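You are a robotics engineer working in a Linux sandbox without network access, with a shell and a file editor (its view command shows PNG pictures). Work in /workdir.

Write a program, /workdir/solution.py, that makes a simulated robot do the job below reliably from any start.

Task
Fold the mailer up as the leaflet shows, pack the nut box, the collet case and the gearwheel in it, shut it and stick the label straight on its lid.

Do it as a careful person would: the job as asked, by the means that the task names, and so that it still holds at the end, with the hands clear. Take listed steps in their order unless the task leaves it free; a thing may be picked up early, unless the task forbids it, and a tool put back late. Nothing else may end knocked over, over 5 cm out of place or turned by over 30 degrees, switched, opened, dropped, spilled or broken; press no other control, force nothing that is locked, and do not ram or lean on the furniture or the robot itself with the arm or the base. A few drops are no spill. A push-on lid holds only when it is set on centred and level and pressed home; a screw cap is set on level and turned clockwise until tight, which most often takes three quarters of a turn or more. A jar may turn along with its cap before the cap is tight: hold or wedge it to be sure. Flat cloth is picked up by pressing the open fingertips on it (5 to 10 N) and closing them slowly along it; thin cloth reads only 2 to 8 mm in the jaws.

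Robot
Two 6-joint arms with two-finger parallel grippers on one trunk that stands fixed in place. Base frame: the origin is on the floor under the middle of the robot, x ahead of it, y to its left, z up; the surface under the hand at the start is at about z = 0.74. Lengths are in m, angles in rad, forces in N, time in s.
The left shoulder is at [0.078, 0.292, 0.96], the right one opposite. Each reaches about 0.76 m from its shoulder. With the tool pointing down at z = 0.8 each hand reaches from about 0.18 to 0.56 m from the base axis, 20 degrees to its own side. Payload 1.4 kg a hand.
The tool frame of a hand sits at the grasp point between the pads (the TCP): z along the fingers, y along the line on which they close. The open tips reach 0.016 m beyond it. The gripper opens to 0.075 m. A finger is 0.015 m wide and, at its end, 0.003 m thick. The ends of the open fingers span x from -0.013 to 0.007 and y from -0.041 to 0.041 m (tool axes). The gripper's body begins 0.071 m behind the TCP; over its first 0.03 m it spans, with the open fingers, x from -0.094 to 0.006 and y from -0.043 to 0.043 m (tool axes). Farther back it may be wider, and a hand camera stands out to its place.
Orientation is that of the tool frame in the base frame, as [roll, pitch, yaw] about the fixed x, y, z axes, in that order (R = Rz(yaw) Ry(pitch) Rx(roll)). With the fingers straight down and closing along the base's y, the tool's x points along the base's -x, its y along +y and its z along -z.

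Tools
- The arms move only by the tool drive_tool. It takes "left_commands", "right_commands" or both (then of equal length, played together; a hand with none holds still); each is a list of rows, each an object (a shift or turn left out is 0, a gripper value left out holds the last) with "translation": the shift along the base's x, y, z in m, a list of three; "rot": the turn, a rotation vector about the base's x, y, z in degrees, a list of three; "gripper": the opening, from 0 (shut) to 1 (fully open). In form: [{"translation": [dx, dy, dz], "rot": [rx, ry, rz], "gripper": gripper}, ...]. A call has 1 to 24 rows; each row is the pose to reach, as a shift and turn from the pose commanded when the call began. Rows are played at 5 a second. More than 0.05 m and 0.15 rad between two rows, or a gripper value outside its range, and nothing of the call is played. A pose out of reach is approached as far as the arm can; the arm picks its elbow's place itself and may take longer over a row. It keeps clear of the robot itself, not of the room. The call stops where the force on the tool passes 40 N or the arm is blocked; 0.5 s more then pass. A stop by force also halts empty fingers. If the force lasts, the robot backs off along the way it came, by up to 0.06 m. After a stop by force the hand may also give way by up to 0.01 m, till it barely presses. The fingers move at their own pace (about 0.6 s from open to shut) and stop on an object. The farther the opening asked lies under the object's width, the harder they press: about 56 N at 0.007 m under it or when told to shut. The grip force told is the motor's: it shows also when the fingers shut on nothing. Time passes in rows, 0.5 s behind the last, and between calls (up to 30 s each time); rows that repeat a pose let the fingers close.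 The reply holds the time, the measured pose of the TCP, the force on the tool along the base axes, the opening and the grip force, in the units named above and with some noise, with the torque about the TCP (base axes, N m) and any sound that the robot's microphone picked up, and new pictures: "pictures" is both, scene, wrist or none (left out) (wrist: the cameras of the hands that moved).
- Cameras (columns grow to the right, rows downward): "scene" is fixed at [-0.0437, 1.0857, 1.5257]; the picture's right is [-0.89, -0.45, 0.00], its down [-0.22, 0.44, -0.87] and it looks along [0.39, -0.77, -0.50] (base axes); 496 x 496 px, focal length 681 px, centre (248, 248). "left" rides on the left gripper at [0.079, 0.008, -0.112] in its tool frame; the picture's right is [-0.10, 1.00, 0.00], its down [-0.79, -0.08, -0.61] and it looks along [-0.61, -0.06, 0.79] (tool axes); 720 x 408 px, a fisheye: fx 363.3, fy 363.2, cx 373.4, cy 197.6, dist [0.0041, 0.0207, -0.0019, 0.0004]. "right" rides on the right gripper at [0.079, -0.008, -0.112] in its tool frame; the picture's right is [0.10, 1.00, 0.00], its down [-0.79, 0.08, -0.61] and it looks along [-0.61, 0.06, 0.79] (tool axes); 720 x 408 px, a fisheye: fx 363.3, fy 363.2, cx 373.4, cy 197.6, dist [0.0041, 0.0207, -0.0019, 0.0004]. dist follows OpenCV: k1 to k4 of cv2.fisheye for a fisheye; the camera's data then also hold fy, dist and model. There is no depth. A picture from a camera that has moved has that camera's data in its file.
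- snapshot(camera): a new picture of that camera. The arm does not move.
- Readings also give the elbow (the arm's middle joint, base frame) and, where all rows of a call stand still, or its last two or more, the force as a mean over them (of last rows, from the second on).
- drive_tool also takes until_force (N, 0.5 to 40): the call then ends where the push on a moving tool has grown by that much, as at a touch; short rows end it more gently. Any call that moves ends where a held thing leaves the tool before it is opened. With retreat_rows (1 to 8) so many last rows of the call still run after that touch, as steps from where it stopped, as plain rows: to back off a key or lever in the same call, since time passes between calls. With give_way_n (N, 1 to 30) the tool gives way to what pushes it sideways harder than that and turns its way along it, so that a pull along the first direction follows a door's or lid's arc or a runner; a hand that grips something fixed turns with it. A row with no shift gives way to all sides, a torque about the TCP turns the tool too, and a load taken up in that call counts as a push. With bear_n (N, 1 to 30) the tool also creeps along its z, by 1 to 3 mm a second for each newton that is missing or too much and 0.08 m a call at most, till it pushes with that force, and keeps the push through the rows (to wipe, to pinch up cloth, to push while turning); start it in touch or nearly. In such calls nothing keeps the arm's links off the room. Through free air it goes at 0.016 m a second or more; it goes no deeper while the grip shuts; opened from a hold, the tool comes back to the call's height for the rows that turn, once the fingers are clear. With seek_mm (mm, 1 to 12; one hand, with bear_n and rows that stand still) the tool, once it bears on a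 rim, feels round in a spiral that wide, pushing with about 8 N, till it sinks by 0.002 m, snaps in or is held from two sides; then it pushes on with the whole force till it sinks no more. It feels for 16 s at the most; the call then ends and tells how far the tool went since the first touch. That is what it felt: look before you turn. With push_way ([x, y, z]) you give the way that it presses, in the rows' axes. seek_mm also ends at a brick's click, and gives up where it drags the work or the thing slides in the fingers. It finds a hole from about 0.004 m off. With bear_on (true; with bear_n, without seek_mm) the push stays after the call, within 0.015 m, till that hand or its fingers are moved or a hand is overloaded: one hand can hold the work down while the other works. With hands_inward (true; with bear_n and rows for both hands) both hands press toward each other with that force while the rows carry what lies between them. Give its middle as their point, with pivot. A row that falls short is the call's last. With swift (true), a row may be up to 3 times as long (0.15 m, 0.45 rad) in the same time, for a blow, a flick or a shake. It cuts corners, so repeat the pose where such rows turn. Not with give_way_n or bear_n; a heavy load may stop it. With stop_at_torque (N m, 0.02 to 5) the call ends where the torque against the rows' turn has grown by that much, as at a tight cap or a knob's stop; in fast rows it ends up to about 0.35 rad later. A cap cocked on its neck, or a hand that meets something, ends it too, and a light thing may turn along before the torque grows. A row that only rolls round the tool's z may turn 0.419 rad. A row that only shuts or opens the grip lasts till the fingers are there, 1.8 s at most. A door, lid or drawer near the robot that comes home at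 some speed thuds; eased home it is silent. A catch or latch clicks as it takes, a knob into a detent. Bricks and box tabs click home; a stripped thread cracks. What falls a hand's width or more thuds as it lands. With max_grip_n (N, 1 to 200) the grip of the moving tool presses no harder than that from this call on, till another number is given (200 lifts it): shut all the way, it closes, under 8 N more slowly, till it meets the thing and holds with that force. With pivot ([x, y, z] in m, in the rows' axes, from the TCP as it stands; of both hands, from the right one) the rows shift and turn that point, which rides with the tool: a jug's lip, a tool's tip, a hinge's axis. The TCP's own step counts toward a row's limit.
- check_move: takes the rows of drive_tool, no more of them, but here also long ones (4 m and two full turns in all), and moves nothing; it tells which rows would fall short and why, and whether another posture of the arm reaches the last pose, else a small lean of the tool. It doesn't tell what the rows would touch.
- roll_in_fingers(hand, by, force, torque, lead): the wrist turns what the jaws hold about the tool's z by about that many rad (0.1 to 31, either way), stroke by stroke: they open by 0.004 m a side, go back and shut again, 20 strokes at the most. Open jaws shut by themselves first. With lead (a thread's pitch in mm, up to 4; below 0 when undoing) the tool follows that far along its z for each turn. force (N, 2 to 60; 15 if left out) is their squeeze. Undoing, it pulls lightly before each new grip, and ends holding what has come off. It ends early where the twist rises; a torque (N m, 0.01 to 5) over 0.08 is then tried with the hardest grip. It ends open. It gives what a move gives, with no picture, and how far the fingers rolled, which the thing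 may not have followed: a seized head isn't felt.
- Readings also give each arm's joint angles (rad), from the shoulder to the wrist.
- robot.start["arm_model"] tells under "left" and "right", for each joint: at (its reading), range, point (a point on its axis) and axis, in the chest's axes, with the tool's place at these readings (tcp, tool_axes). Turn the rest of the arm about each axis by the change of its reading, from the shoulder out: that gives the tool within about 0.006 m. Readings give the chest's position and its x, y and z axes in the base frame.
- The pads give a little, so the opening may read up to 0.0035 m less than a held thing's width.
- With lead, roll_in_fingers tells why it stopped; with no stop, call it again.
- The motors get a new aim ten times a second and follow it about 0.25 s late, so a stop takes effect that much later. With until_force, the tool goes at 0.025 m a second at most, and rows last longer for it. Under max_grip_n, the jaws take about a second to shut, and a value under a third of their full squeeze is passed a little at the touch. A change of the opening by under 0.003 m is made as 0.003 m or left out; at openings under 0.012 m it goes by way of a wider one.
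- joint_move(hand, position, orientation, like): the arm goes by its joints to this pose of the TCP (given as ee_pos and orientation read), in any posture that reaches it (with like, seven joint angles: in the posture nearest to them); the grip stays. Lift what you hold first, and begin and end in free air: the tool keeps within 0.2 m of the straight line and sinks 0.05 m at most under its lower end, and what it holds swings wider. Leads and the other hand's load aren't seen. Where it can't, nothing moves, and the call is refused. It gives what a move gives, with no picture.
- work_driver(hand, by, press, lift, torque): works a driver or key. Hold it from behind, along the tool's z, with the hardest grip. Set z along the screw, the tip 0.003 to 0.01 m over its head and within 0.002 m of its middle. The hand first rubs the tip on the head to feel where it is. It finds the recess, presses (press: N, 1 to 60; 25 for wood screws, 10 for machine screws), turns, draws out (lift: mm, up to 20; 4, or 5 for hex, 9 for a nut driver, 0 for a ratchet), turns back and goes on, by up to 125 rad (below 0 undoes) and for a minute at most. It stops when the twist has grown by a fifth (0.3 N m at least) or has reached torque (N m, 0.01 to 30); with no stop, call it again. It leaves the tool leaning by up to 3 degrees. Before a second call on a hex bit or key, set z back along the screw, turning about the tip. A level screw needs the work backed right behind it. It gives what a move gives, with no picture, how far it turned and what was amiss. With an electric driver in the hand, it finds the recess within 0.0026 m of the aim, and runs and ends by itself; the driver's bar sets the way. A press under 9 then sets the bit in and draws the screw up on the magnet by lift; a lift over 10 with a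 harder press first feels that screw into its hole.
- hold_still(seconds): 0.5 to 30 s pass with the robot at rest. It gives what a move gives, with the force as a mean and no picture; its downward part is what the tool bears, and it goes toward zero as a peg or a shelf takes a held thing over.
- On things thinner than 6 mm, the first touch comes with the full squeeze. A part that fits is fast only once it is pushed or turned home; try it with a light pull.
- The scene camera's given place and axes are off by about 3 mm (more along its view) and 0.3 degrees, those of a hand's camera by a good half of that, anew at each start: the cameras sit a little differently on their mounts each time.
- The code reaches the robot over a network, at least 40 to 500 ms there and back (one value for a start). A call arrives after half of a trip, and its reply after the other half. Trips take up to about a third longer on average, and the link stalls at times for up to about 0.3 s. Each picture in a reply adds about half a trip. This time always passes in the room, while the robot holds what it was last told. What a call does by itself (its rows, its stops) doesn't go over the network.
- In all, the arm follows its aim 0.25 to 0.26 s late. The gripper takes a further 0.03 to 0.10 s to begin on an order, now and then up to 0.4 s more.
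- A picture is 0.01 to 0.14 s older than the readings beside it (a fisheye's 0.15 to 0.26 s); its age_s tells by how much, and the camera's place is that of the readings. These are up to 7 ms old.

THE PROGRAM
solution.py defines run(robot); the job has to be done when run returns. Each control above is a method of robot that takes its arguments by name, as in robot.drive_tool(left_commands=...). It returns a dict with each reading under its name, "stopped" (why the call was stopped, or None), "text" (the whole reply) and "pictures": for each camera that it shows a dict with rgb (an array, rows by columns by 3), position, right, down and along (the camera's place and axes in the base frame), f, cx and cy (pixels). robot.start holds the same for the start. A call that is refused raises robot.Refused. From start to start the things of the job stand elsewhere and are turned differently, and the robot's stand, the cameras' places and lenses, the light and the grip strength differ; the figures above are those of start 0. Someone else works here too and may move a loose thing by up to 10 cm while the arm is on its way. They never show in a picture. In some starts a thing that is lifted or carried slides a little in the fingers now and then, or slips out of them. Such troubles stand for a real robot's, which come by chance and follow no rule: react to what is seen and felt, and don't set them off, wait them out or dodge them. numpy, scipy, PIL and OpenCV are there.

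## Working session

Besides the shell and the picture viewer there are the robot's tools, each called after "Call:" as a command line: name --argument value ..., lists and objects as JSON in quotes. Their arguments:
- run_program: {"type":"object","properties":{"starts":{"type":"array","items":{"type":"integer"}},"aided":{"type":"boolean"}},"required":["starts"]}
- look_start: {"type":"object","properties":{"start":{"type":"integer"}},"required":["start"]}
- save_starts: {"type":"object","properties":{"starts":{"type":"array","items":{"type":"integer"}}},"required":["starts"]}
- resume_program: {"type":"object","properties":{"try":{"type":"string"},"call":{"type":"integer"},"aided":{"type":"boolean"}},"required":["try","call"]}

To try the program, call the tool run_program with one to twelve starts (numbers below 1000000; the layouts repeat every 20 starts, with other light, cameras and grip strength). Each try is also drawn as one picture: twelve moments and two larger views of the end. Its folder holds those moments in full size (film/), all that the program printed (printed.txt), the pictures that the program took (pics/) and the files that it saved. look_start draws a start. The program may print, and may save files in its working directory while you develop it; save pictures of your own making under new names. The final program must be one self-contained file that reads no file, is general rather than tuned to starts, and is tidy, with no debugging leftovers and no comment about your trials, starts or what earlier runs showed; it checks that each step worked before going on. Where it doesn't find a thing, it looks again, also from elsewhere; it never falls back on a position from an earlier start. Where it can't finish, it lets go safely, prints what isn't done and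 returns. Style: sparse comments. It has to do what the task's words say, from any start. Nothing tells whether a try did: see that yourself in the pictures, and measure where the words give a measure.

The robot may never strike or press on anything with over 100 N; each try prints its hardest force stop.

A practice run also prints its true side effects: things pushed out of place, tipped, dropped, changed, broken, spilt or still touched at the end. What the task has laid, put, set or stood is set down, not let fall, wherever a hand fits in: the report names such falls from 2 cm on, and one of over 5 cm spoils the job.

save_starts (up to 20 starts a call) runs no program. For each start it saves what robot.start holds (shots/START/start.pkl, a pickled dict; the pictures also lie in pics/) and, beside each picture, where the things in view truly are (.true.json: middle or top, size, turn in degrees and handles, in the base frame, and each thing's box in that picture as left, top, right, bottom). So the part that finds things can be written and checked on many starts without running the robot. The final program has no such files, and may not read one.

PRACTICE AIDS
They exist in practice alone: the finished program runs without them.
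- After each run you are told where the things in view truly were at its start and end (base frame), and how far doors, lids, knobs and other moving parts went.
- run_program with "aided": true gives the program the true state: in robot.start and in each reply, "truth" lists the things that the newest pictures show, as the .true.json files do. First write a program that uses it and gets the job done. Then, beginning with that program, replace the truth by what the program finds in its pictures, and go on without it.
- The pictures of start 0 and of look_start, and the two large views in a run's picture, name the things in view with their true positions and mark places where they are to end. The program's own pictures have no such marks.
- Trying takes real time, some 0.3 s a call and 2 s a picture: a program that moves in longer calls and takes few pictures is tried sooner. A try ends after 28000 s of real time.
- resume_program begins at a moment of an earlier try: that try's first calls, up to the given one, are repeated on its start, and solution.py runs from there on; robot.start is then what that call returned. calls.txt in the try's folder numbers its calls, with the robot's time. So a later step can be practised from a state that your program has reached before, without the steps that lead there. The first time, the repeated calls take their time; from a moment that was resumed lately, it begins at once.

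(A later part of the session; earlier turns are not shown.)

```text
truly, parts that move: mailer back wall turns from 90 (shut) to 0 (open) degrees: -0 at the start, -0 to 142.3 on the way, 90.8 at the end; mailer right back ear turns from 90 (shut) to 0 (open) degrees: 0 at the start, -12.6 to 142 on the way, 89.4 at the end; mailer right outer wall turns from 90 (shut) to 0 (open) degrees: -0 at the start, -0 to 90.4 on the way, 89.6 at the end; mailer left inner wall turns from 90 (shut) to 0 (open) degrees: -0 at the start, -0 to 154.3 on the way, 90.1 at the end; mailer front wall turns from 90 (shut) to 0 (open) degrees: 0 at the start, 0 to 147.2 on the way, 89.6 at the end; mailer right wall top turns from 90 (shut) to 0 (open) degrees: -0 at the start, -0.7 to 91.2 on the way, 89.5 at the end; mailer lid turns from 90 (shut) to 0 (open) degrees: -0 at the start, -3 to 7.7 on the way, -0.8 at the end; mailer left back ear turns from 90 (shut) to 0 (open) degrees: 0 at the start, -12.6 to 144.6 on the way, 89.4 at the end
NOT DONE folding the flap t1923 troubles 1

start 3: the program ran to its end; ended at 1700 s after 680 calls; force stops 0; side effects: none; picture: runs/110_start3/film.png
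truly, at the start (base frame, m): mailer middle [0.411, -0.057, 0.741], turned -88.0 degrees; nut box middle [0.427, 0.218, 0.748], turned 173.0 degrees; mailer inside top [0.415, -0.056, 0.743], turned -88.0 degrees; collet case middle [0.338, 0.32, 0.748], turned -30.0 degrees; gearwheel middle [0.333, 0.399, 0.748], turned -42.0 degrees; label middle [0.51, -0.28, 0.806], turned -90.0 degrees; red gear guard middle [0.29, -0.584, 0.765], turned -90.0 degrees; motor module middle [0.19, -0.581, 0.766], turned -90.0 degrees; mailer left inner wall middle [0.405, 0.13, 0.741], turned to -0.0 degrees (shut 90.0, open 0.0); mailer left wall top middle [0.406, 0.095, 0.741], turned to -0.0 degrees (shut 90.0, open 0.0); mailer left front ear middle [0.325, 0.044, 0.741], turned to -0.0 degrees (shut 90.0, open 0.0); leaflet middle [0.585, 0.304, 0.873], turned -89.0 degrees; mailer left outer wall middle [0.407, 0.059, 0.741], turned to -0.0 degrees (shut 90.0, open 0.0); spindle gear middle [0.4, -0.643, 0.767], turned 0.0 degrees; mailer right inner wall middle [0.416, -0.243, 0.741], turned to -0.0 degrees (shut 90.0, open 0.0); headstock middle [0.22, -0.675, 0.776], turned -90.0 degrees
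truly, at the end (base frame, m): mailer middle [0.386, -0.073, 0.741], turned -94.0 degrees; nut box middle [0.39, -0.03, 0.751], turned 174.0 degrees; mailer inside top [0.39, -0.073, 0.743], turned -94.0 degrees; collet case middle [0.385, -0.117, 0.751], turned -5.0 degrees; gearwheel middle [0.396, -0.072, 0.751], turned 13.0 degrees; label middle [0.51, -0.28, 0.806], turned -90.0 degrees; mailer left lid wing middle [0.44, 0.019, 0.856], turned to 0.6 degrees (shut 90.0, open 0.0); mailer tuck flap middle [0.409, -0.075, 0.926], turned to 40.7 degrees (shut 90.0, open 0.0); mailer right lid wing middle [0.423, -0.171, 0.856], turned to 10.0 degrees (shut 90.0, open 0.0); mailer lid middle [0.434, -0.076, 0.856], turned to 5.4 degrees (shut 90.0, open 0.0); mailer left wall top middle [0.392, 0.007, 0.807], turned to 85.3 degrees (shut 90.0, open 0.0); mailer right wall top middle [0.381, -0.153, 0.807], turned to 89.1 degrees (shut 90.0, open 0.0); mailer left outer wall middle [0.392, 0.01, 0.774], turned to 89.6 degrees (shut 90.0, open 0.0); mailer left inner wall middle [0.392, 0.003, 0.775], turned to 94.1 degrees (shut 90.0, open 0.0); mailer right outer wall middle [0.38, -0.156, 0.774], turned to 89.6 degrees (shut 90.0, open 0.0); mailer right inner wall middle [0.381, -0.149, 0.775], turned to 90.3 degrees (shut 90.0, open 0.0)
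truly, parts that move: mailer left inner wall turns from 90 (shut) to 0 (open) degrees: -0 at the start, -0 to 154.6 on the way, 94.1 at the end; mailer left wall top turns from 90 (shut) to 0 (open) degrees: -0 at the start, -0.8 to 87 on the way, 85.3 at the end; mailer left front ear turns from 90 (shut) to 0 (open) degrees: -0 at the start, -28.2 to 141.2 on the way, 89.4 at the end; mailer left outer wall turns from 90 (shut) to 0 (open) degrees: -0 at the start, -0 to 90.4 on the way, 89.6 at the end; mailer right inner wall turns from 90 (shut) to 0 (open) degrees: -0 at the start, -0 to 154.6 on the way, 90.3 at the end; mailer right front ear turns from 90 (shut) to 0 (open) degrees: -0 at the start, -28.2 to 138.3 on the way, 89.9 at the end; mailer right wall top turns from 90 (shut) to 0 (open) degrees: -0 at the start, -0.6 to 91.9 on the way, 89.1 at the end; mailer right outer wall turns from 90 (shut) to 0 (open) degrees: -0 at the start, -0 to 90.4 on the way, 89.6 at the end
NOT DONE folding the flap t1700 troubles 1

start 5: the program ran to its end; ended at 1875 s after 688 calls; force stops 0; side effects: spares collets is still touched; picture: runs/110_start5/film.png
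truly, at the start (base frame, m): mailer middle [0.337, 0.044, 0.741], turned -88.0 degrees; nut box middle [0.216, 0.332, 0.748], turned 170.0 degrees; mailer inside top [0.341, 0.044, 0.743], turned -88.0 degrees; collet case middle [0.333, 0.468, 0.748], turned 109.0 degrees; gearwheel middle [0.373, 0.391, 0.748], turned 47.0 degrees; label middle [0.46, -0.18, 0.806], turned -90.0 degrees; red gear guard middle [0.24, -0.485, 0.765], turned -90.0 degrees; spindle gear middle [0.35, -0.543, 0.767], turned 0.0 degrees; mailer left inner wall middle [0.332, 0.23, 0.741], turned to -0.0 degrees (shut 90.0, open 0.0); mailer left wall top middle [0.333, 0.195, 0.741], turned to -0.0 degrees (shut 90.0, open 0.0); motor module middle [0.14, -0.481, 0.766], turned -90.0 degrees; leaflet middle [0.534, 0.405, 0.873], turned -90.0 degrees; mailer left outer wall middle [0.334, 0.159, 0.741], turned to -0.0 degrees (shut 90.0, open 0.0); mailer right inner wall middle [0.342, -0.143, 0.741], turned to -0.0 degrees (shut 90.0, open 0.0); mailer left front ear middle [0.252, 0.144, 0.741], turned to -0.0 degrees (shut 90.0, open 0.0); headstock middle [0.169, -0.575, 0.776], turned -90.0 degrees
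truly, at the end (base frame, m): mailer middle [0.371, -0.017, 0.741], turned -90.0 degrees; nut box middle [0.216, 0.332, 0.748], turned 170.0 degrees; mailer inside top [0.375, -0.017, 0.743], turned -90.0 degrees; collet case middle [0.302, 0.252, 0.969], turned -14.0 degrees; gearwheel middle [0.368, -0.019, 0.751], turned 68.0 degrees; label middle [0.46, -0.18, 0.806], turned -90.0 degrees; mailer left lid wing middle [0.423, 0.079, 0.856], turned to 0.7 degrees (shut 90.0, open 0.0); mailer right lid wing middle [0.419, -0.112, 0.856], turned to 9.7 degrees (shut 90.0, open 0.0); mailer left wall top middle [0.371, 0.064, 0.807], turned to 89.8 degrees (shut 90.0, open 0.0); mailer right wall top middle [0.371, -0.097, 0.807], turned to 88.3 degrees (shut 90.0, open 0.0); mailer left outer wall middle [0.371, 0.067, 0.774], turned to 89.6 degrees (shut 90.0, open 0.0); mailer right outer wall middle [0.371, -0.1, 0.774], turned to 89.6 degrees (shut 90.0, open 0.0); red gear guard middle [0.24, -0.485, 0.765], turned -90.0 degrees; mailer left inner wall middle [0.371, 0.06, 0.775], turned to 89.5 degrees (shut 90.0, open 0.0); mailer right inner wall middle [0.371, -0.093, 0.775], turned to 91.1 degrees (shut 90.0, open 0.0); mailer tuck flap middle [0.423, -0.017, 0.935], turned to 0.9 degrees (shut 90.0, open 0.0)
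truly, parts that move: mailer left inner wall turns from 90 (shut) to 0 (open) degrees: -0 at the start, -0 to 154.6 on the way, 89.5 at the end; mailer left wall top turns from 90 (shut) to 0 (open) degrees: -0 at the start, -0.9 to 90.7 on the way, 89.8 at the end; mailer left outer wall turns from 90 (shut) to 0 (open) degrees: -0 at the start, -0 to 90.4 on the way, 89.6 at the end; mailer right inner wall turns from 90 (shut) to 0 (open) degrees: -0 at the start, -0 to 154.6 on the way, 91.1 at the end; mailer left front ear turns from 90 (shut) to 0 (open) degrees: -0 at the start, -27.9 to 141.8 on the way, 89.4 at the end; mailer right front ear turns from 90 (shut) to 0 (open) degrees: -0 at the start, -27.9 to 136.7 on the way, 89.9 at the end; mailer right wall top turns from 90 (shut) to 0 (open) degrees: -0 at the start, -0.8 to 91.7 on the way, 88.3 at the end; mailer right outer wall turns from 90 (shut) to 0 (open) degrees: -0 at the start, -0 to 90.4 on the way, 89.6 at the end
NOT DONE packing the nut box t1875 troubles 7

start 7: the program ran to its end; ended at 1963 s after 792 calls; force stops 0; side effects: none; picture: runs/110_start7/film.png
truly, at the start (base frame, m): mailer middle [0.36, -0.035, 0.741], turned -87.0 degrees; nut box middle [0.326, 0.28, 0.748], turned -58.0 degrees; mailer inside top [0.364, -0.035, 0.743], turned -87.0 degrees; collet case middle [0.344, 0.466, 0.748], turned -45.0 degrees; gearwheel middle [0.241, 0.193, 0.748], turned -93.0 degrees; label middle [0.46, -0.23, 0.806], turned -90.0 degrees; mailer front wall middle [0.276, -0.04, 0.741], turned to 0.0 degrees (shut 90.0, open 0.0); mailer right front ear middle [0.283, -0.142, 0.741], turned to -0.0 degrees (shut 90.0, open 0.0); mailer left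 inner wall middle [0.35, 0.151, 0.741], turned to -0.0 degrees (shut 90.0, open 0.0); mailer right outer wall middle [0.366, -0.151, 0.741], turned to -0.0 degrees (shut 90.0, open 0.0); mailer left wall top middle [0.352, 0.116, 0.741], turned to -0.0 degrees (shut 90.0, open 0.0); mailer left front ear middle [0.272, 0.063, 0.741], turned to -0.0 degrees (shut 90.0, open 0.0); mailer right wall top middle [0.368, -0.187, 0.741], turned to -0.0 degrees (shut 90.0, open 0.0); mailer left outer wall middle [0.354, 0.08, 0.741], turned to -0.0 degrees (shut 90.0, open 0.0); leaflet middle [0.534, 0.355, 0.873], turned -90.0 degrees; mailer right inner wall middle [0.369, -0.222, 0.741], turned to -0.0 degrees (shut 90.0, open 0.0)
truly, at the end (base frame, m): mailer middle [0.39, -0.067, 0.741], turned -86.0 degrees; label middle [0.46, -0.23, 0.806], turned -90.0 degrees; mailer left wall top middle [0.385, 0.013, 0.807], turned to 87.9 degrees (shut 90.0, open 0.0); mailer left lid wing middle [0.385, 0.001, 0.792], turned to 100.2 degrees (shut 90.0, open 0.0); mailer left outer wall middle [0.385, 0.016, 0.774], turned to 89.6 degrees (shut 90.0, open 0.0); mailer lid middle [0.393, -0.067, 0.815], turned to 79.7 degrees (shut 90.0, open 0.0); mailer tuck flap middle [0.343, -0.07, 0.795], turned to 98.1 degrees (shut 90.0, open 0.0); mailer front wall middle [0.339, -0.07, 0.774], turned to 89.4 degrees (shut 90.0, open 0.0); mailer right wall top middle [0.395, -0.147, 0.807], turned to 88.6 degrees (shut 90.0, open 0.0); mailer right lid wing middle [0.393, -0.136, 0.792], turned to 96.1 degrees (shut 90.0, open 0.0); mailer right outer wall middle [0.396, -0.15, 0.774], turned to 89.6 degrees (shut 90.0, open 0.0); red gear guard middle [0.24, -0.534, 0.765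], turned -90.0 degrees; leaflet middle [0.534, 0.355, 0.873], turned -90.0 degrees; spindle gear middle [0.35, -0.593, 0.767], turned 0.0 degrees; motor module middle [0.14, -0.531, 0.766], turned -90.0 degrees; headstock middle [0.17, -0.625, 0.776], turned -90.0 degrees
truly, parts that move: mailer front wall turns from 90 (shut) to 0 (open) degrees: 0 at the start, 0 to 142.3 on the way, 89.4 at the end; mailer right front ear turns from 90 (shut) to 0 (open) degrees: -0 at the start, -16.1 to 135.1 on the way, 89.8 at the end; mailer left inner wall turns from 90 (shut) to 0 (open) degrees: -0 at the start, -0 to 154.6 on the way, 91.5 at the end; mailer right outer wall turns from 90 (shut) to 0 (open) degrees: -0 at the start, -0 to 90.4 on the way, 89.6 at the end; mailer left wall top turns from 90 (shut) to 0 (open) degrees: -0 at the start, -1 to 90.5 on the way, 87.9 at the end; mailer left front ear turns from 90 (shut) to 0 (open) degrees: -0 at the start, -16.1 to 139.1 on the way, 89.4 at the end; mailer right wall top turns from 90 (shut) to 0 (open) degrees: -0 at the start, -1.1 to 91.6 on the way, 88.6 at the end; mailer left outer wall turns from 90 (shut) to 0 (open) degrees: -0 at the start, -0 to 90.4 on the way, 89.6 at the end
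NOT DONE shutting the lid t1963 troubles 4

start 8: the program ran to its end; ended at 1324 s after 470 calls; force stops 0; side effects: none; picture: runs/110_start8/film.png
truly, at the start (base frame, m): mailer middle [0.376, -0.141, 0.741], turned -81.0 degrees; nut box middle [0.44, 0.167, 0.748], turned -107.0 degrees; mailer inside top [0.38, -0.14, 0.743], turned -81.0 degrees; collet case middle [0.338, 0.378, 0.748], turned -127.0 degrees; gearwheel middle [0.311, 0.197, 0.748], turned -37.0 degrees; label middle [0.51, -0.33, 0.806], turned -90.0 degrees; mailer left inner wall middle [0.346, 0.044, 0.741], turned to -0.0 degrees (shut 90.0, open 0.0); mailer left wall top middle [0.352, 0.009, 0.741], turned to -0.0 degrees (shut 90.0, open 0.0); mailer left outer wall middle [0.357, -0.026, 0.741], turned to -0.0 degrees (shut 90.0, open 0.0); red gear guard middle [0.29, -0.634, 0.765], turned -90.0 degrees; mailer left front ear middle [0.278, -0.053, 0.741], turned to -0.0 degrees (shut 90.0, open 0.0); mailer left back ear middle [0.441, -0.026, 0.741], turned to 0.0 degrees (shut 90.0, open 0.0); motor module middle [0.19, -0.631, 0.766], turned -90.0 degrees; leaflet middle [0.584, 0.255, 0.873], turned -90.0 degrees; mailer right inner wall middle [0.405, -0.325, 0.741], turned to -0.0 degrees (shut 90.0, open 0.0); mailer left lid wing middle [0.524, -0.02, 0.741], turned to 0.0 degrees (shut 90.0, open 0.0)
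truly, at the end (base frame, m): mailer middle [0.376, -0.087, 0.742], turned -91.0 degrees; nut box middle [0.443, 0.205, 0.748], turned -73.0 degrees; mailer inside top [0.38, -0.087, 0.743], turned -91.0 degrees; collet case middle [0.338, 0.378, 0.748], turned -127.0 degrees; gearwheel middle [0.295, 0.216, 0.748], turned -47.0 degrees; label middle [0.51, -0.33, 0.806], turned -90.0 degrees; mailer left inner wall middle [0.38, 0.1, 0.741], turned to 0.0 degrees (shut 90.0, open 0.0); mailer left wall top middle [0.379, 0.065, 0.742], turned to -0.0 degrees (shut 90.0, open 0.0); mailer left outer wall middle [0.379, 0.029, 0.742], turned to 0.0 degrees (shut 90.0, open 0.0); mailer left front ear middle [0.296, 0.018, 0.742], turned to 0.0 degrees (shut 90.0, open 0.0); mailer left back ear middle [0.461, 0.014, 0.742], turned to 0.1 degrees (shut 90.0, open 0.0); mailer front wall middle [0.292, -0.085, 0.742], turned to 0.4 degrees (shut 90.0, open 0.0); mailer right inner wall middle [0.372, -0.273, 0.742], turned to 0.0 degrees (shut 90.0, open 0.0); mailer left lid wing middle [0.544, 0.005, 0.742], turned to 0.1 degrees (shut 90.0, open 0.0); mailer back wall middle [0.46, -0.088, 0.742], turned to 0.0 degrees (shut 90.0, open 0.0); mailer right wall top middle [0.372, -0.238, 0.742], turned to 0.0 degrees (shut 90.0, open 0.0)
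truly, parts that move: mailer left inner wall turns from 90 (shut) to 0 (open) degrees: -0 at the start, -0 to -0 on the way, 0 at the end; mailer left wall top turns from 90 (shut) to 0 (open) degrees: -0 at the start, -0 to -0 on the way, -0 at the end; mailer left outer wall turns from 90 (shut) to 0 (open) degrees: -0 at the start, -0 to -0 on the way, 0 at the end; mailer left front ear turns from 90 (shut) to 0 (open) degrees: -0 at the start, -0.1 to 0.4 on the way, 0 at the end; mailer left back ear turns from 90 (shut) to 0 (open) degrees: 0 at the start, 0 to 0.1 on the way, 0.1 at the end; mailer right inner wall turns from 90 (shut) to 0 (open) degrees: -0 at the start, -0 to -0 on the way, 0 at the end; mailer left lid wing turns from 90 (shut) to 0 (open) degrees: 0 at the start, 0 to 0.1 on the way, 0.1 at the end; mailer right front ear turns from 90 (shut) to 0 (open) degrees: -0 at the start, -0.4 to 0.1 on the way, 0 at the end
NOT DONE raising the front wall t1324 troubles 5

start 10: the program ran to its end; ended at 1917 s after 759 calls; force stops 0; side effects: none; picture: runs/110_start10/film.png
truly, at the start (base frame, m): mailer middle [0.282, 0.015, 0.741], turned -116.0 degrees; nut box middle [0.24, 0.485, 0.748], turned -72.0 degrees; mailer inside top [0.286, 0.013, 0.743], turned -116.0 degrees; collet case middle [0.284, 0.281, 0.748], turned -121.0 degrees; gearwheel middle [0.379, 0.378, 0.748], turned 174.0 degrees; label middle [0.46, -0.23, 0.806], turned -90.0 degrees; mailer back wall middle [0.358, -0.023, 0.741], turned to -0.0 degrees (shut 90.0, open 0.0); mailer front wall middle [0.207, 0.052, 0.741], turned to 0.0 degrees (shut 90.0, open 0.0); mailer right outer wall middle [0.231, -0.089, 0.741], turned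 to -0.0 degrees (shut 90.0, open 0.0); mailer right back ear middle [0.311, -0.114, 0.741], turned to 0.0 degrees (shut 90.0, open 0.0); mailer right front ear middle [0.163, -0.041, 0.741], turned to -0.0 degrees (shut 90.0, open 0.0); mailer right wall top middle [0.215, -0.122, 0.741], turned to -0.0 degrees (shut 90.0, open 0.0); mailer left outer wall middle [0.333, 0.119, 0.741], turned to -0.0 degrees (shut 90.0, open 0.0); mailer left back ear middle [0.402, 0.07, 0.741], turned to 0.0 degrees (shut 90.0, open 0.0); mailer left front ear middle [0.254, 0.143, 0.741], turned to -0.0 degrees (shut 90.0, open 0.0); mailer lid middle [0.432, -0.059, 0.741], turned to -0.0 degrees (shut 90.0, open 0.0)
truly, at the end (base frame, m): label middle [0.397, -0.061, 0.806], turned -88.0 degrees; mailer left wall top middle [0.391, 0.017, 0.807], turned to 84.7 degrees (shut 90.0, open 0.0); mailer right wall top middle [0.403, -0.143, 0.807], turned to 87.8 degrees (shut 90.0, open 0.0); mailer left outer wall middle [0.39, 0.02, 0.774], turned to 89.6 degrees (shut 90.0, open 0.0); red gear guard middle [0.24, -0.535, 0.765], turned -90.0 degrees; mailer left inner wall middle [0.391, 0.013, 0.775], turned to 94.7 degrees (shut 90.0, open 0.0); mailer right outer wall middle [0.403, -0.146, 0.774], turned to 89.6 degrees (shut 90.0, open 0.0); mailer right inner wall middle [0.402, -0.139, 0.775], turned to 91.5 degrees (shut 90.0, open 0.0); mailer right lid wing middle [0.403, -0.132, 0.781], turned to 95.9 degrees (shut 90.0, open 0.0); leaflet middle [0.536, 0.361, 0.873], turned -88.0 degrees; mailer lid middle [0.397, -0.063, 0.804], turned to 91.5 degrees (shut 90.0, open 0.0); spindle gear middle [0.35, -0.593, 0.767], turned 0.0 degrees; mailer front wall middle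 [0.345, -0.067, 0.774], turned to 89.2 degrees (shut 90.0, open 0.0); mailer tuck flap middle [0.348, -0.067, 0.773], turned to 88.1 degrees (shut 90.0, open 0.0); motor module middle [0.14, -0.531, 0.766], turned -90.0 degrees; mailer back wall middle [0.447, -0.059, 0.774], turned to 91.1 degrees (shut 90.0, open 0.0)
truly, parts that move: mailer back wall turns from 90 (shut) to 0 (open) degrees: -0 at the start, -0 to 141.8 on the way, 91.1 at the end; mailer front wall turns from 90 (shut) to 0 (open) degrees: 0 at the start, 0 to 143.9 on the way, 89.2 at the end; mailer right outer wall turns from 90 (shut) to 0 (open) degrees: -0 at the start, -0 to 90.4 on the way, 89.6 at the end; mailer right back ear turns from 90 (shut) to 0 (open) degrees: 0 at the start, -11.6 to 146.6 on the way, 89.4 at the end; mailer right front ear turns from 90 (shut) to 0 (open) degrees: -0 at the start, -20.5 to 132.5 on the way, 89.4 at the end; mailer right wall top turns from 90 (shut) to 0 (open) degrees: -0 at the start, -0 to 91.8 on the way, 87.8 at the end; mailer left outer wall turns from 90 (shut) to 0 (open) degrees: -0 at the start, -0.1 to 90.4 on the way, 89.6 at the end; mailer left back ear turns from 90 (shut) to 0 (open) degrees: 0 at the start, -8.4 to 141.5 on the way, 89.4 at the end
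finished t1917 troubles 1

start 13: the program ran to its end; ended at 1761 s after 711 calls; force stops 0; side effects: spares collets was dropped, not set down; collet case was let fall 9 cm into its place; picture: runs/110_start13/film.png
truly, at the start (base frame, m): mailer middle [0.369, -0.182, 0.741], turned -73.0 degrees; nut box middle [0.381, 0.227, 0.748], turned -13.0 degrees; mailer inside top [0.373, -0.181, 0.743], turned -73.0 degrees; collet case middle [0.452, 0.144, 0.748], turned 104.0 degrees; gearwheel middle [0.428, 0.311, 0.748], turned -2.0 degrees; label middle [0.56, -0.38, 0.806], turned -90.0 degrees; mailer front wall middle [0.29, -0.207, 0.741], turned to 0.0 degrees (shut 90.0, open 0.0); mailer right front ear middle [0.321, -0.305, 0.741], turned to -0.0 degrees (shut 90.0, open 0.0); mailer right outer wall middle [0.404, -0.293, 0.741], turned to -0.0 degrees (shut 90.0, open 0.0); mailer back wall middle [0.45, -0.158, 0.741], turned to -0.0 degrees (shut 90.0, open 0.0); mailer left front ear middle [0.26, -0.109, 0.741], turned to -0.0 degrees (shut 90.0, open 0.0); mailer left outer wall middle [0.335, -0.072, 0.741], turned to -0.0 degrees (shut 90.0, open 0.0); mailer right wall top middle [0.414, -0.328, 0.741], turned to -0.0 degrees (shut 90.0, open 0.0); mailer right back ear middle [0.479, -0.256, 0.741], turned to 0.0 degrees (shut 90.0, open 0.0); mailer left back ear middle [0.418, -0.06, 0.741], turned to 0.0 degrees (shut 90.0, open 0.0); mailer left wall top middle [0.324, -0.037, 0.741], turned to -0.0 degrees (shut 90.0, open 0.0)
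truly, at the end (base frame, m): mailer middle [0.378, -0.165, 0.741], turned -90.0 degrees; nut box middle [0.376, -0.124, 0.751], turned -1.0 degrees; mailer inside top [0.382, -0.165, 0.743], turned -90.0 degrees; collet case middle [0.376, -0.212, 0.751], turned -179.0 degrees; gearwheel middle [0.38, -0.166, 0.751], turned 105.0 degrees; label middle [0.56, -0.38, 0.806], turned -90.0 degrees; mailer left lid wing middle [0.428, -0.069, 0.856], turned to -0.4 degrees (shut 90.0, open 0.0); mailer tuck flap middle [0.414, -0.165, 0.932], turned to 28.0 degrees (shut 90.0, open 0.0); mailer lid middle [0.429, -0.165, 0.856], turned to -0.6 degrees (shut 90.0, open 0.0); mailer right lid wing middle [0.425, -0.261, 0.856], turned to 8.9 degrees (shut 90.0, open 0.0); mailer left wall top middle [0.378, -0.085, 0.807], turned to 87.7 degrees (shut 90.0, open 0.0); mailer right wall top middle [0.379, -0.246, 0.807], turned to 88.7 degrees (shut 90.0, open 0.0); mailer left outer wall middle [0.378, -0.082, 0.774], turned to 89.6 degrees (shut 90.0, open 0.0); mailer left inner wall middle [0.378, -0.089, 0.775], turned to 91.6 degrees (shut 90.0, open 0.0); mailer right outer wall middle [0.379, -0.249, 0.774], turned to 89.6 degrees (shut 90.0, open 0.0); mailer right inner wall middle [0.379, -0.242, 0.775], turned to 90.7 degrees (shut 90.0, open 0.0)
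truly, parts that move: mailer front wall turns from 90 (shut) to 0 (open) degrees: 0 at the start, 0 to 147.8 on the way, 89.6 at the end; mailer right front ear turns from 90 (shut) to 0 (open) degrees: -0 at the start, -31 to 135.8 on the way, 89.4 at the end; mailer right outer wall turns from 90 (shut) to 0 (open) degrees: -0 at the start, -0 to 90.4 on the way, 89.6 at the end; mailer back wall turns from 90 (shut) to 0 (open) degrees: -0 at the start, -0 to 143.2 on the way, 91 at the end; mailer left front ear turns from 90 (shut) to 0 (open) degrees: -0 at the start, -31 to 138.8 on the way, 89.4 at the end; mailer left outer wall turns from 90 (shut) to 0 (open) degrees: -0 at the start, -0 to 90.4 on the way, 89.6 at the end; mailer right wall top turns from 90 (shut) to 0 (open) degrees: -0 at the start, -0.5 to 91.8 on the way, 88.7 at the end; mailer right back ear turns from 90 (shut) to 0 (open) degrees: 0 at the start, -14.6 to 141.3 on the way, 89.4 at the end
NOT DONE folding the flap t1761 troubles 2

start 14: the program ran to its end; ended at 1769 s after 704 calls; force stops 0; side effects: spares collets was dropped, not set down; collet case was let fall 8 cm into its place; picture: runs/110_start14/film.png
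truly, at the start (base frame, m): mailer middle [0.4, -0.089, 0.741], turned -108.0 degrees; nut box middle [0.391, 0.203, 0.748], turned 142.0 degrees; mailer inside top [0.403, -0.09, 0.743], turned -108.0 degrees; collet case middle [0.435, 0.286, 0.748], turned 78.0 degrees; gearwheel middle [0.397, 0.403, 0.748], turned 139.0 degrees; label middle [0.61, -0.28, 0.806], turned -90.0 degrees; mailer right front ear middle [0.289, -0.16, 0.741], turned to -0.0 degrees (shut 90.0, open 0.0); mailer front wall middle [0.32, -0.062, 0.741], turned to 0.0 degrees (shut 90.0, open 0.0); mailer right outer wall middle [0.363, -0.199, 0.741], turned to -0.0 degrees (shut 90.0, open 0.0); mailer right wall top middle [0.352, -0.233, 0.741], turned to -0.0 degrees (shut 90.0, open 0.0); mailer right inner wall middle [0.341, -0.266, 0.741], turned to -0.0 degrees (shut 90.0, open 0.0); mailer right back ear middle [0.446, -0.212, 0.741], turned to 0.0 degrees (shut 90.0, open 0.0); mailer back wall middle [0.48, -0.115, 0.741], turned to -0.0 degrees (shut 90.0, open 0.0); mailer left front ear middle [0.354, 0.035, 0.741], turned to -0.0 degrees (shut 90.0, open 0.0); mailer left outer wall middle [0.436, 0.021, 0.741], turned to -0.0 degrees (shut 90.0, open 0.0); mailer left back ear middle [0.51, -0.017, 0.741], turned to 0.0 degrees (shut 90.0, open 0.0)
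truly, at the end (base frame, m): mailer middle [0.396, -0.05, 0.741], turned -86.0 degrees; nut box middle [0.394, -0.012, 0.756], turned -177.0 degrees; mailer inside top [0.4, -0.049, 0.743], turned -86.0 degrees; collet case middle [0.396, -0.089, 0.751], turned -167.0 degrees; gearwheel middle [0.394, -0.05, 0.751], turned -166.0 degrees; label middle [0.61, -0.28, 0.806], turned -90.0 degrees; mailer lid middle [0.397, -0.05, 0.804], turned to 91.5 degrees (shut 90.0, open 0.0); mailer front wall middle [0.344, -0.053, 0.774], turned to 89.2 degrees (shut 90.0, open 0.0); mailer tuck flap middle [0.347, -0.053, 0.773], turned to 88.1 degrees (shut 90.0, open 0.0); mailer left wall top middle [0.391, 0.03, 0.807], turned to 89.7 degrees (shut 90.0, open 0.0); mailer right wall top middle [0.401, -0.13, 0.807], turned to 88.1 degrees (shut 90.0, open 0.0); mailer left lid wing middle [0.394, 0.019, 0.781], turned to 97.4 degrees (shut 90.0, open 0.0); mailer right lid wing middle [0.402, -0.119, 0.781], turned to 97.0 degrees (shut 90.0, open 0.0); mailer left inner wall middle [0.392, 0.027, 0.775], turned to 89.7 degrees (shut 90.0, open 0.0); mailer left outer wall middle [0.391, 0.034, 0.774], turned to 89.6 degrees (shut 90.0, open 0.0); mailer right inner wall middle [0.401, -0.126, 0.775], turned to 91.3 degrees (shut 90.0, open 0.0)
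truly, parts that move: mailer right front ear turns from 90 (shut) to 0 (open) degrees: -0 at the start, -7.1 to 133.5 on the way, 89.9 at the end; mailer front wall turns from 90 (shut) to 0 (open) degrees: 0 at the start, 0 to 138.4 on the way, 89.2 at the end; mailer right outer wall turns from 90 (shut) to 0 (open) degrees: -0 at the start, -0 to 90.4 on the way, 89.6 at the end; mailer right wall top turns from 90 (shut) to 0 (open) degrees: -0 at the start, -0 to 91.9 on the way, 88.1 at the end; mailer right inner wall turns from 90 (shut) to 0 (open) degrees: -0 at the start, -0 to 154.4 on the way, 91.3 at the end; mailer right back ear turns from 90 (shut) to 0 (open) degrees: 0 at the start, -1.9 to 144.5 on the way, 89.9 at the end; mailer back wall turns from 90 (shut) to 0 (open) degrees: -0 at the start, -0 to 143.5 on the way, 91.2 at the end; mailer left front ear turns from 90 (shut) to 0 (open) degrees: -0 at the start, -7.1 to 142.2 on the way, 89.4 at the end
NOT DONE shutting the lid t1769 troubles 0

start 17: the program ran to its end; ended at 1630 s after 633 calls; force stops 2, the hardest at 40 N; side effects: none; picture: runs/110_start17/film.png
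truly, at the start (base frame, m): mailer middle [0.286, -0.083, 0.741], turned -90.0 degrees; nut box middle [0.355, 0.318, 0.748], turned -62.0 degrees; mailer inside top [0.29, -0.084, 0.743], turned -90.0 degrees; collet case middle [0.208, 0.142, 0.748], turned -105.0 degrees; gearwheel middle [0.31, 0.181, 0.748], turned -172.0 degrees; label middle [0.46, -0.33, 0.806], turned -90.0 degrees; mailer right outer wall middle [0.285, -0.199, 0.741], turned to -0.0 degrees (shut 90.0, open 0.0); mailer right back ear middle [0.368, -0.187, 0.741], turned to 0.0 degrees (shut 90.0, open 0.0); mailer right wall top middle [0.285, -0.235, 0.741], turned to -0.0 degrees (shut 90.0, open 0.0); mailer back wall middle [0.37, -0.084, 0.741], turned to -0.0 degrees (shut 90.0, open 0.0); mailer right front ear middle [0.203, -0.186, 0.741], turned to -0.0 degrees (shut 90.0, open 0.0); mailer front wall middle [0.203, -0.083, 0.741], turned to 0.0 degrees (shut 90.0, open 0.0); mailer right inner wall middle [0.285, -0.27, 0.741], turned to -0.0 degrees (shut 90.0, open 0.0); mailer right lid wing middle [0.452, -0.18, 0.741], turned to 0.0 degrees (shut 90.0, open 0.0); mailer lid middle [0.453, -0.085, 0.741], turned to -0.0 degrees (shut 90.0, open 0.0); mailer left inner wall middle [0.287, 0.103, 0.741], turned to -0.0 degrees (shut 90.0, open 0.0)
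truly, at the end (base frame, m): mailer middle [0.377, -0.165, 0.741], turned -90.0 degrees; nut box middle [0.355, 0.318, 0.748], turned -62.0 degrees; mailer inside top [0.381, -0.165, 0.743], turned -90.0 degrees; collet case middle [0.208, 0.142, 0.748], turned -105.0 degrees; gearwheel middle [0.286, 0.235, 0.748], turned -179.0 degrees; label middle [0.46, -0.33, 0.806], turned -90.0 degrees; mailer left lid wing middle [0.431, -0.069, 0.856], turned to 0.1 degrees (shut 90.0, open 0.0); mailer left wall top middle [0.377, -0.085, 0.807], turned to 89.7 degrees (shut 90.0, open 0.0); mailer left outer wall middle [0.377, -0.082, 0.774], turned to 89.6 degrees (shut 90.0, open 0.0); mailer left inner wall middle [0.377, -0.089, 0.775], turned to 89.7 degrees (shut 90.0, open 0.0); mailer tuck flap middle [0.435, -0.165, 0.935], turned to -0.1 degrees (shut 90.0, open 0.0); mailer lid middle [0.432, -0.165, 0.856], turned to -1.3 degrees (shut 90.0, open 0.0); mailer front wall middle [0.326, -0.166, 0.774], turned to 89.5 degrees (shut 90.0, open 0.0); mailer back wall middle [0.429, -0.165, 0.774], turned to 89.2 degrees (shut 90.0, open 0.0); mailer right lid wing middle [0.429, -0.261, 0.856], turned to 9.2 degrees (shut 90.0, open 0.0); mailer right wall top middle [0.378, -0.246, 0.807], turned to 89.3 degrees (shut 90.0, open 0.0)
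truly, parts that move: mailer right outer wall turns from 90 (shut) to 0 (open) degrees: -0 at the start, -0 to 90.4 on the way, 89.6 at the end; mailer right back ear turns from 90 (shut) to 0 (open) degrees: 0 at the start, -17.2 to 142.3 on the way, 89.4 at the end; mailer right wall top turns from 90 (shut) to 0 (open) degrees: -0 at the start, -0 to 91.6 on the way, 89.3 at the end; mailer back wall turns from 90 (shut) to 0 (open) degrees: -0 at the start, -0 to 144 on the way, 89.2 at the end; mailer right front ear turns from 90 (shut) to 0 (open) degrees: -0 at the start, -18 to 132 on the way, 89.9 at the end; mailer front wall turns from 90 (shut) to 0 (open) degrees: 0 at the start, 0 to 142.9 on the way, 89.5 at the end; mailer right inner wall turns from 90 (shut) to 0 (open) degrees: -0 at the start, -0 to 154.1 on the way, 90 at the end; mailer right lid wing turns from 90 (shut) to 0 (open) degrees: 0 at the start, -0.1 to 55.5 on the way, 9.2 at the end
NOT DONE packing the gearwheel t1630 troubles 6

start 19: the program ran to its end; ended at 1933 s after 703 calls; force stops 0; side effects: spares collets was dropped, not set down; picture: runs/110_start19/film.png
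truly, at the start (base frame, m): mailer middle [0.408, -0.125, 0.741], turned -93.0 degrees; nut box middle [0.47, 0.229, 0.748], turned -7.0 degrees; mailer inside top [0.412, -0.126, 0.743], turned -93.0 degrees; collet case middle [0.368, 0.186, 0.748], turned -90.0 degrees; gearwheel middle [0.328, 0.327, 0.748], turned 47.0 degrees; label middle [0.56, -0.33, 0.806], turned -90.0 degrees; mailer front wall middle [0.324, -0.121, 0.741], turned to 0.0 degrees (shut 90.0, open 0.0); mailer left front ear middle [0.331, -0.018, 0.741], turned to -0.0 degrees (shut 90.0, open 0.0); mailer right front ear middle [0.32, -0.223, 0.741], turned to -0.0 degrees (shut 90.0, open 0.0); mailer left outer wall middle [0.414, -0.01, 0.741], turned to -0.0 degrees (shut 90.0, open 0.0); mailer right outer wall middle [0.401, -0.241, 0.741], turned to -0.0 degrees (shut 90.0, open 0.0); mailer left wall top middle [0.416, 0.026, 0.741], turned to -0.0 degrees (shut 90.0, open 0.0); mailer back wall middle [0.492, -0.13, 0.741], turned to -0.0 degrees (shut 90.0, open 0.0); mailer right wall top middle [0.399, -0.277, 0.741], turned to -0.0 degrees (shut 90.0, open 0.0); mailer left inner wall middle [0.418, 0.061, 0.741], turned to -0.0 degrees (shut 90.0, open 0.0); mailer left back ear middle [0.496, -0.028, 0.741], turned to 0.0 degrees (shut 90.0, open 0.0)
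truly, at the end (base frame, m): mailer middle [0.379, -0.112, 0.741], turned -90.0 degrees; nut box middle [0.38, -0.068, 0.751], turned -3.0 degrees; mailer inside top [0.383, -0.112, 0.743], turned -90.0 degrees; gearwheel middle [0.379, -0.112, 0.751], turned 102.0 degrees; label middle [0.56, -0.33, 0.806], turned -90.0 degrees; mailer left lid wing middle [0.43, -0.016, 0.856], turned to 0.3 degrees (shut 90.0, open 0.0); mailer tuck flap middle [0.416, -0.112, 0.931], turned to 29.0 degrees (shut 90.0, open 0.0); mailer lid middle [0.43, -0.112, 0.856], turned to -1.0 degrees (shut 90.0, open 0.0); mailer right lid wing middle [0.425, -0.208, 0.856], turned to 8.5 degrees (shut 90.0, open 0.0); mailer left wall top middle [0.379, -0.032, 0.807], turned to 89.0 degrees (shut 90.0, open 0.0); mailer right wall top middle [0.378, -0.192, 0.807], turned to 88.9 degrees (shut 90.0, open 0.0); mailer left outer wall middle [0.379, -0.028, 0.774], turned to 89.6 degrees (shut 90.0, open 0.0); mailer left inner wall middle [0.379, -0.035, 0.775], turned to 90.3 degrees (shut 90.0, open 0.0); mailer right outer wall middle [0.378, -0.195, 0.774], turned to 89.6 degrees (shut 90.0, open 0.0); mailer right inner wall middle [0.378, -0.188, 0.775], turned to 90.4 degrees (shut 90.0, open 0.0); mailer back wall middle [0.43, -0.112, 0.774], turned to 90.8 degrees (shut 90.0, open 0.0)
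truly, parts that move: mailer front wall turns from 90 (shut) to 0 (open) degrees: 0 at the start, 0 to 134 on the way, 89.8 at the end; mailer left front ear turns from 90 (shut) to 0 (open) degrees: -0 at the start, -0 to 140.5 on the way, 89.4 at the end; mailer right front ear turns from 90 (shut) to 0 (open) degrees: -0 at the start, -0 to 137.4 on the way, 89.9 at the end; mailer left outer wall turns from 90 (shut) to 0 (open) degrees: -0 at the start, -0 to 90.4 on the way, 89.6 at the end; mailer right outer wall turns from 90 (shut) to 0 (open) degrees: -0 at the start, -0 to 90.4 on the way, 89.6 at the end; mailer left wall top turns from 90 (shut) to 0 (open) degrees: -0 at the start, -0.7 to 90.2 on the way, 89 at the end; mailer back wall turns from 90 (shut) to 0 (open) degrees: -0 at the start, -0 to 144.6 on the way, 90.8 at the end; mailer right wall top turns from 90 (shut) to 0 (open) degrees: -0 at the start, -0 to 91.6 on the way, 88.9 at the end
NOT DONE folding the flap t1932 troubles 0
```

```bash
cd /workdir/sol; cat rp.py; python3 rp.py 110 a 10 18
```

```text
# rp.py RUNGLOB [a|s|c N0 N1|f]: actions / sees / calls / finds
import sys,pickle,glob,os
exec(open('/workdir/sol/p1.py').read()); np.set_printoptions(suppress=True,precision=1,linewidth=200)
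def sh(h): return h.replace('left ','L').replace('right ','R').replace('front ear','fe').replace('back ear','be').replace('outer','o').replace('inner','i').replace('wing','w').replace('top','t')
def logs(pat):
    for f in sorted(glob.glob(f'/workdir/runs/{pat.replace("_","_start") if "start" not in pat else pat}{"" if "_" in pat else "_*"}/log.pkl'),key=lambda f:(f.split('/')[-2].split('_')[0],int(f.split('start')[-1].split('/')[0].split('_')[0])%20)): yield f.split('/')[-2],pickle.load(open(f,'rb'))
def short(t):
    a,b=t.rsplit(' @',1); b=b.split(' '); return a[:24]+('..'+a[-34:] if len(a)>60 else a[24:])+' @'+'.'.join(b[0].split('.')[-2:])+' '+b[-1]
def v(x): return '('+','.join('%.0f'%a for a in x)+')'
def seeline(e):
    d='' if e['TF'] is None else v([*(e['frame']-e['TF'])[:2,3],heading(e['frame'])-heading(e['TF'])])
    return f"n{e['n']}{e['arm'][0]}{'' if e['ok'] else ' FAIL'} {e['fit']:.2f} {d} "+' '.join(f"{sh(h)} {e['folds'][h]:.0f}/{t:.0f}" for h,t in e['tf'].items() if abs(e['folds'][h]-t)>5)
def changes(L):
    cur={}; out=[]
    for i,a in enumerate(L['acts']):
        n1=L['acts'][i+1]['n'] if i+1<len(L['acts']) else 1e9; old=dict(cur); peak={}
        for c in L['calls']:
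            if a['n']<c['n']<=n1 and c['truth']:
                for t in c['truth']:
                    k=NAMES.get(t['name'][7:])
                    if k and 'now' in t: cur[k]=t['now']; peak[k]=max(peak.get(k,-9),t['now'])
        out.append((a,n1,' '.join(f"{sh(k)}{x:.0f}"+(f"^{peak[k]:.0f}" if peak.get(k,-99)>x+8 else '') for k,x in cur.items() if abs(x-old.get(k,0))>4 or peak.get(k,-99)>max(x,old.get(k,0))+8)))
    return out
NAMES={'front wall':'front','back wall':'back','lid':'lid','tuck flap':'flap'}
for _w in('left','right'): NAMES.update({f'{_w} {a}':f'{_w} {b}' for a,b in(('front ear',)*2,('back ear',)*2,('outer wall','outer'),('wall top','top'),('inner wall','inner'),('lid wing','wing'))})
if __name__=='__main__':
  mode=(sys.argv[2:] or ['a'])[0]; n0,n1=map(int,sys.argv[3:5]) if sys.argv[3:] else (0,99999)
  for name,L in logs(sys.argv[1]):
    print('==',name,L.get('end','')[-300:],'t%.0f'%L['calls'][-1]['t'])
    if mode=='a':
        print(' | '.join(f"{a['step']}@{a['n']} {ch}"+(" !!"+short(a["trouble"]) if a['trouble'] else '') for a,_,ch in changes(L) if n0<=a['step']<=n1))
    if mode in'sS':
        o=[seeline(e) for e in L['sees'] if n0<=e['n']<=n1 and (mode=='S' or not e['ok'] or any(abs(e['folds'][h]-t)>7 for h,t in e['tf'].items()))]; print(len(L['sees']),'; '.join(o))
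    if mode=='f':
        print('; '.join(f"n{e['n']} {e['name'][:3]} "+('none' if e['T'] is None else 'untrue'+v(e['T'][:2,3]) if e['true'] is None else v([*(e['T']-e['true'])[:2,3],(heading(e['T'])-heading(e['true'])+90)%180-90][:2 if e['name'][0]=='g' else 3])) for e in L['finds'] if n0<=e['n']<=n1 and (e['T'] is not None or e['true'] is not None)))
    if mode=='c':
        for c in L['calls']:
            if n0<=c['n']<=n1:
                o=f"{c['n']} {c['t']:.0f} {'.'.join(c['where'][-2:])} {c['tool'][:4] if c['tool']!='drive_tool' else ''}"; R=c['frame'][:3,:3]
                for h in c['moved']:
                    a=c['arms'][h]; g=apply(a['goal'],a['contact']); o+=f" {h}{v(apply(inv(c['frame']),g))} lag{v((g-apply(a['pose'],a['contact']))@R)} z{apply(a['pose'],a['contact'])[2]-740:.1f} f{v(a['force']@R)} o{a['opening']:.0f}"
                tf={NAMES[t['name'][7:]]:t['now'] for t in c['truth'] or [] if t['name'][7:] in NAMES and 'now' in t}
                m=[t for t in c['truth'] or [] if t['name']=='mailer']
                if m: o+=' M'+v([1e3*m[0]['centre'][0]-c['frame'][0,3],1e3*m[0]['centre'][1]-c['frame'][1,3],m[0]['yaw']+90-heading(c['frame']),m[0].get('tilt',0)])
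                print(o,' '.join(f'{sh(k)}{x:.0f}' for k,x in tf.items() if abs(x)>3 and abs(x-90)>2.5),c['stopped'] or '',*c['heard'])
== 110_start0 NOT DONE shutting the lid t1792
10@457  | 11@492  | 12@509  | 13@540 flap73^124 | 14@582 Lw100^170 | 15@608 Rw99^168 | 16@637 lid79 flap99 !!the lid does not go down @shut_lid:1817.press_lid:1858 n657 | 16@668  !!the lid does not go down @shut_lid:1817.press_lid:1858 n672 | 16@682  !!the lid does not go down @shut_lid:1817.press_lid:1858 n686 | 16@696  !!the lid does not go down @shut_lid:1817.press_lid:1858 n700
== 110_start1 NOT DONE folding the flap t1884
10@487 Rw8 | 11@525  | 12@544  | 13@578 flap11^26 !!a panel does not give way @fold_in:1161.follow:1107 n606 | 13@617 flap28^52 | 13@662 flap28^51 | 13@691 flap28^52
== 110_start2 NOT DONE folding the flap t1923
10@509 Rw9 !!stopped in row 1 (right ..; the commanded pose is now the me @pack:1736.release:1043 n511 | 10@524  | 11@558  | 11@573  | 12@591  | 12@607  | 13@624 flap28^52 | 13@669 flap31^55 | 13@698 flap32^52 | 13@725 flap32^52
== 110_start3 NOT DONE folding the flap t1700
10@465  | 11@501  | 12@518  | 13@534 lid5 flap1^14 !!a panel does not give way @fold_in:1161.follow:1107 n565 | 13@576 flap27^50 | 13@622 flap35^62 | 13@651 flap41^71
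== 110_start5 NOT DONE packing the nut box t1875
10@497 Rw9 | 11@533  | 12@550  !!the nut box is not to be seen @pack:1739.find_item:1313 n585 | 12@588  !!the nut box is not to be seen @pack:1739.find_item:1313 n605 | 12@608  !!the nut box is not to be seen @pack:1739.find_item:1313 n625 | 12@628  !!the nut box is not to be seen @pack:1739.find_item:1313 n645 | 12@648  !!the nut box is not to be seen @pack:1739.find_item:1313 n665 | 12@668  !!the nut box is not to be seen @pack:1739.find_item:1313 n685
== 110_start7 NOT DONE shutting the lid t1963
10@477 Rw10 | 11@512  | 12@529  | 13@561 flap27^50 | 13@606 flap34^62 | 13@633 flap66^111 | 14@661 Lw100^171 | 15@687 Rw96^164 | 16@716 lid79 flap99 !!the lid does not go down @shut_lid:1817.press_lid:1858 n737 | 16@750  !!the lid does not go down @shut_lid:1817.press_lid:1858 n754 | 16@764  !!the lid does not go down @shut_lid:1817.press_lid:1858 n768 | 16@778  !!the lid does not go down @shut_lid:1817.press_lid:1858 n782
== 110_start8 NOT DONE raising the front wall t1324

== 110_start10 finished t1917
10@484 Rw10 !!right hand out of reach,..ure; short by 0.0 m and 0.052 rad) @pack:1736.release:1043 n486 | 10@498  | 11@529  | 12@548  | 13@581 lid1^10 flap63^107 | 14@612 Lw99^168 | 15@639 Rw96^164 | 16@668 lid89 flap90 | 17@698 
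== 110_start13 NOT DONE folding the flap t1761
10@466 Rw8 !!the gearwheel is not in the fingers @pack:1749.check_grip:1376 n485 | 10@496  | 11@513  !!the collet case is not in the fingers @pack:1749.check_grip:1376 n525 | 11@536  | 12@554  | 13@586 flap27^50 | 13@630 flap28^51 | 13@657 flap28^51 | 13@684 flap28^51
== 110_start14 NOT DONE shutting the lid t1769
10@493 Rw8 | 11@516  | 12@534  | 13@565 flap75^128 | 14@592 Lw98^166 | 15@618 Rw97^165 | 16@647 lid92 flap88 | 16@674  | 16@684  | 16@694 
== 110_start17 NOT DONE packing the gearwheel t1630
10@490 Rw9 !!the gearwheel is not in the fingers @pick:1369.check_grip:1376 n517 | 10@528  !!stopped in row 1 (left h.. the commanded pose is now the mea @pack:1745.pick:1367 n536 | 10@549  !!stopped in row 4 (left h.. the commanded pose is now the mea @pack:1745.pick:1367 n557 | 10@570  !!the gearwheel is not in the fingers @pick:1372.check_grip:1376 n580 | 10@591  !!the gearwheel is not in the fingers @pick:1372.check_grip:1376 n601 | 10@612  !!the gearwheel is not in the fingers @pick:1372.check_grip:1376 n622
== 110_start19 NOT DONE folding the flap t1932
10@489 Rw8 | 11@513  | 12@545  | 13@585 flap28^51 | 13@616 flap29^52 | 13@645 flap29^52 | 13@674 flap29^52
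```

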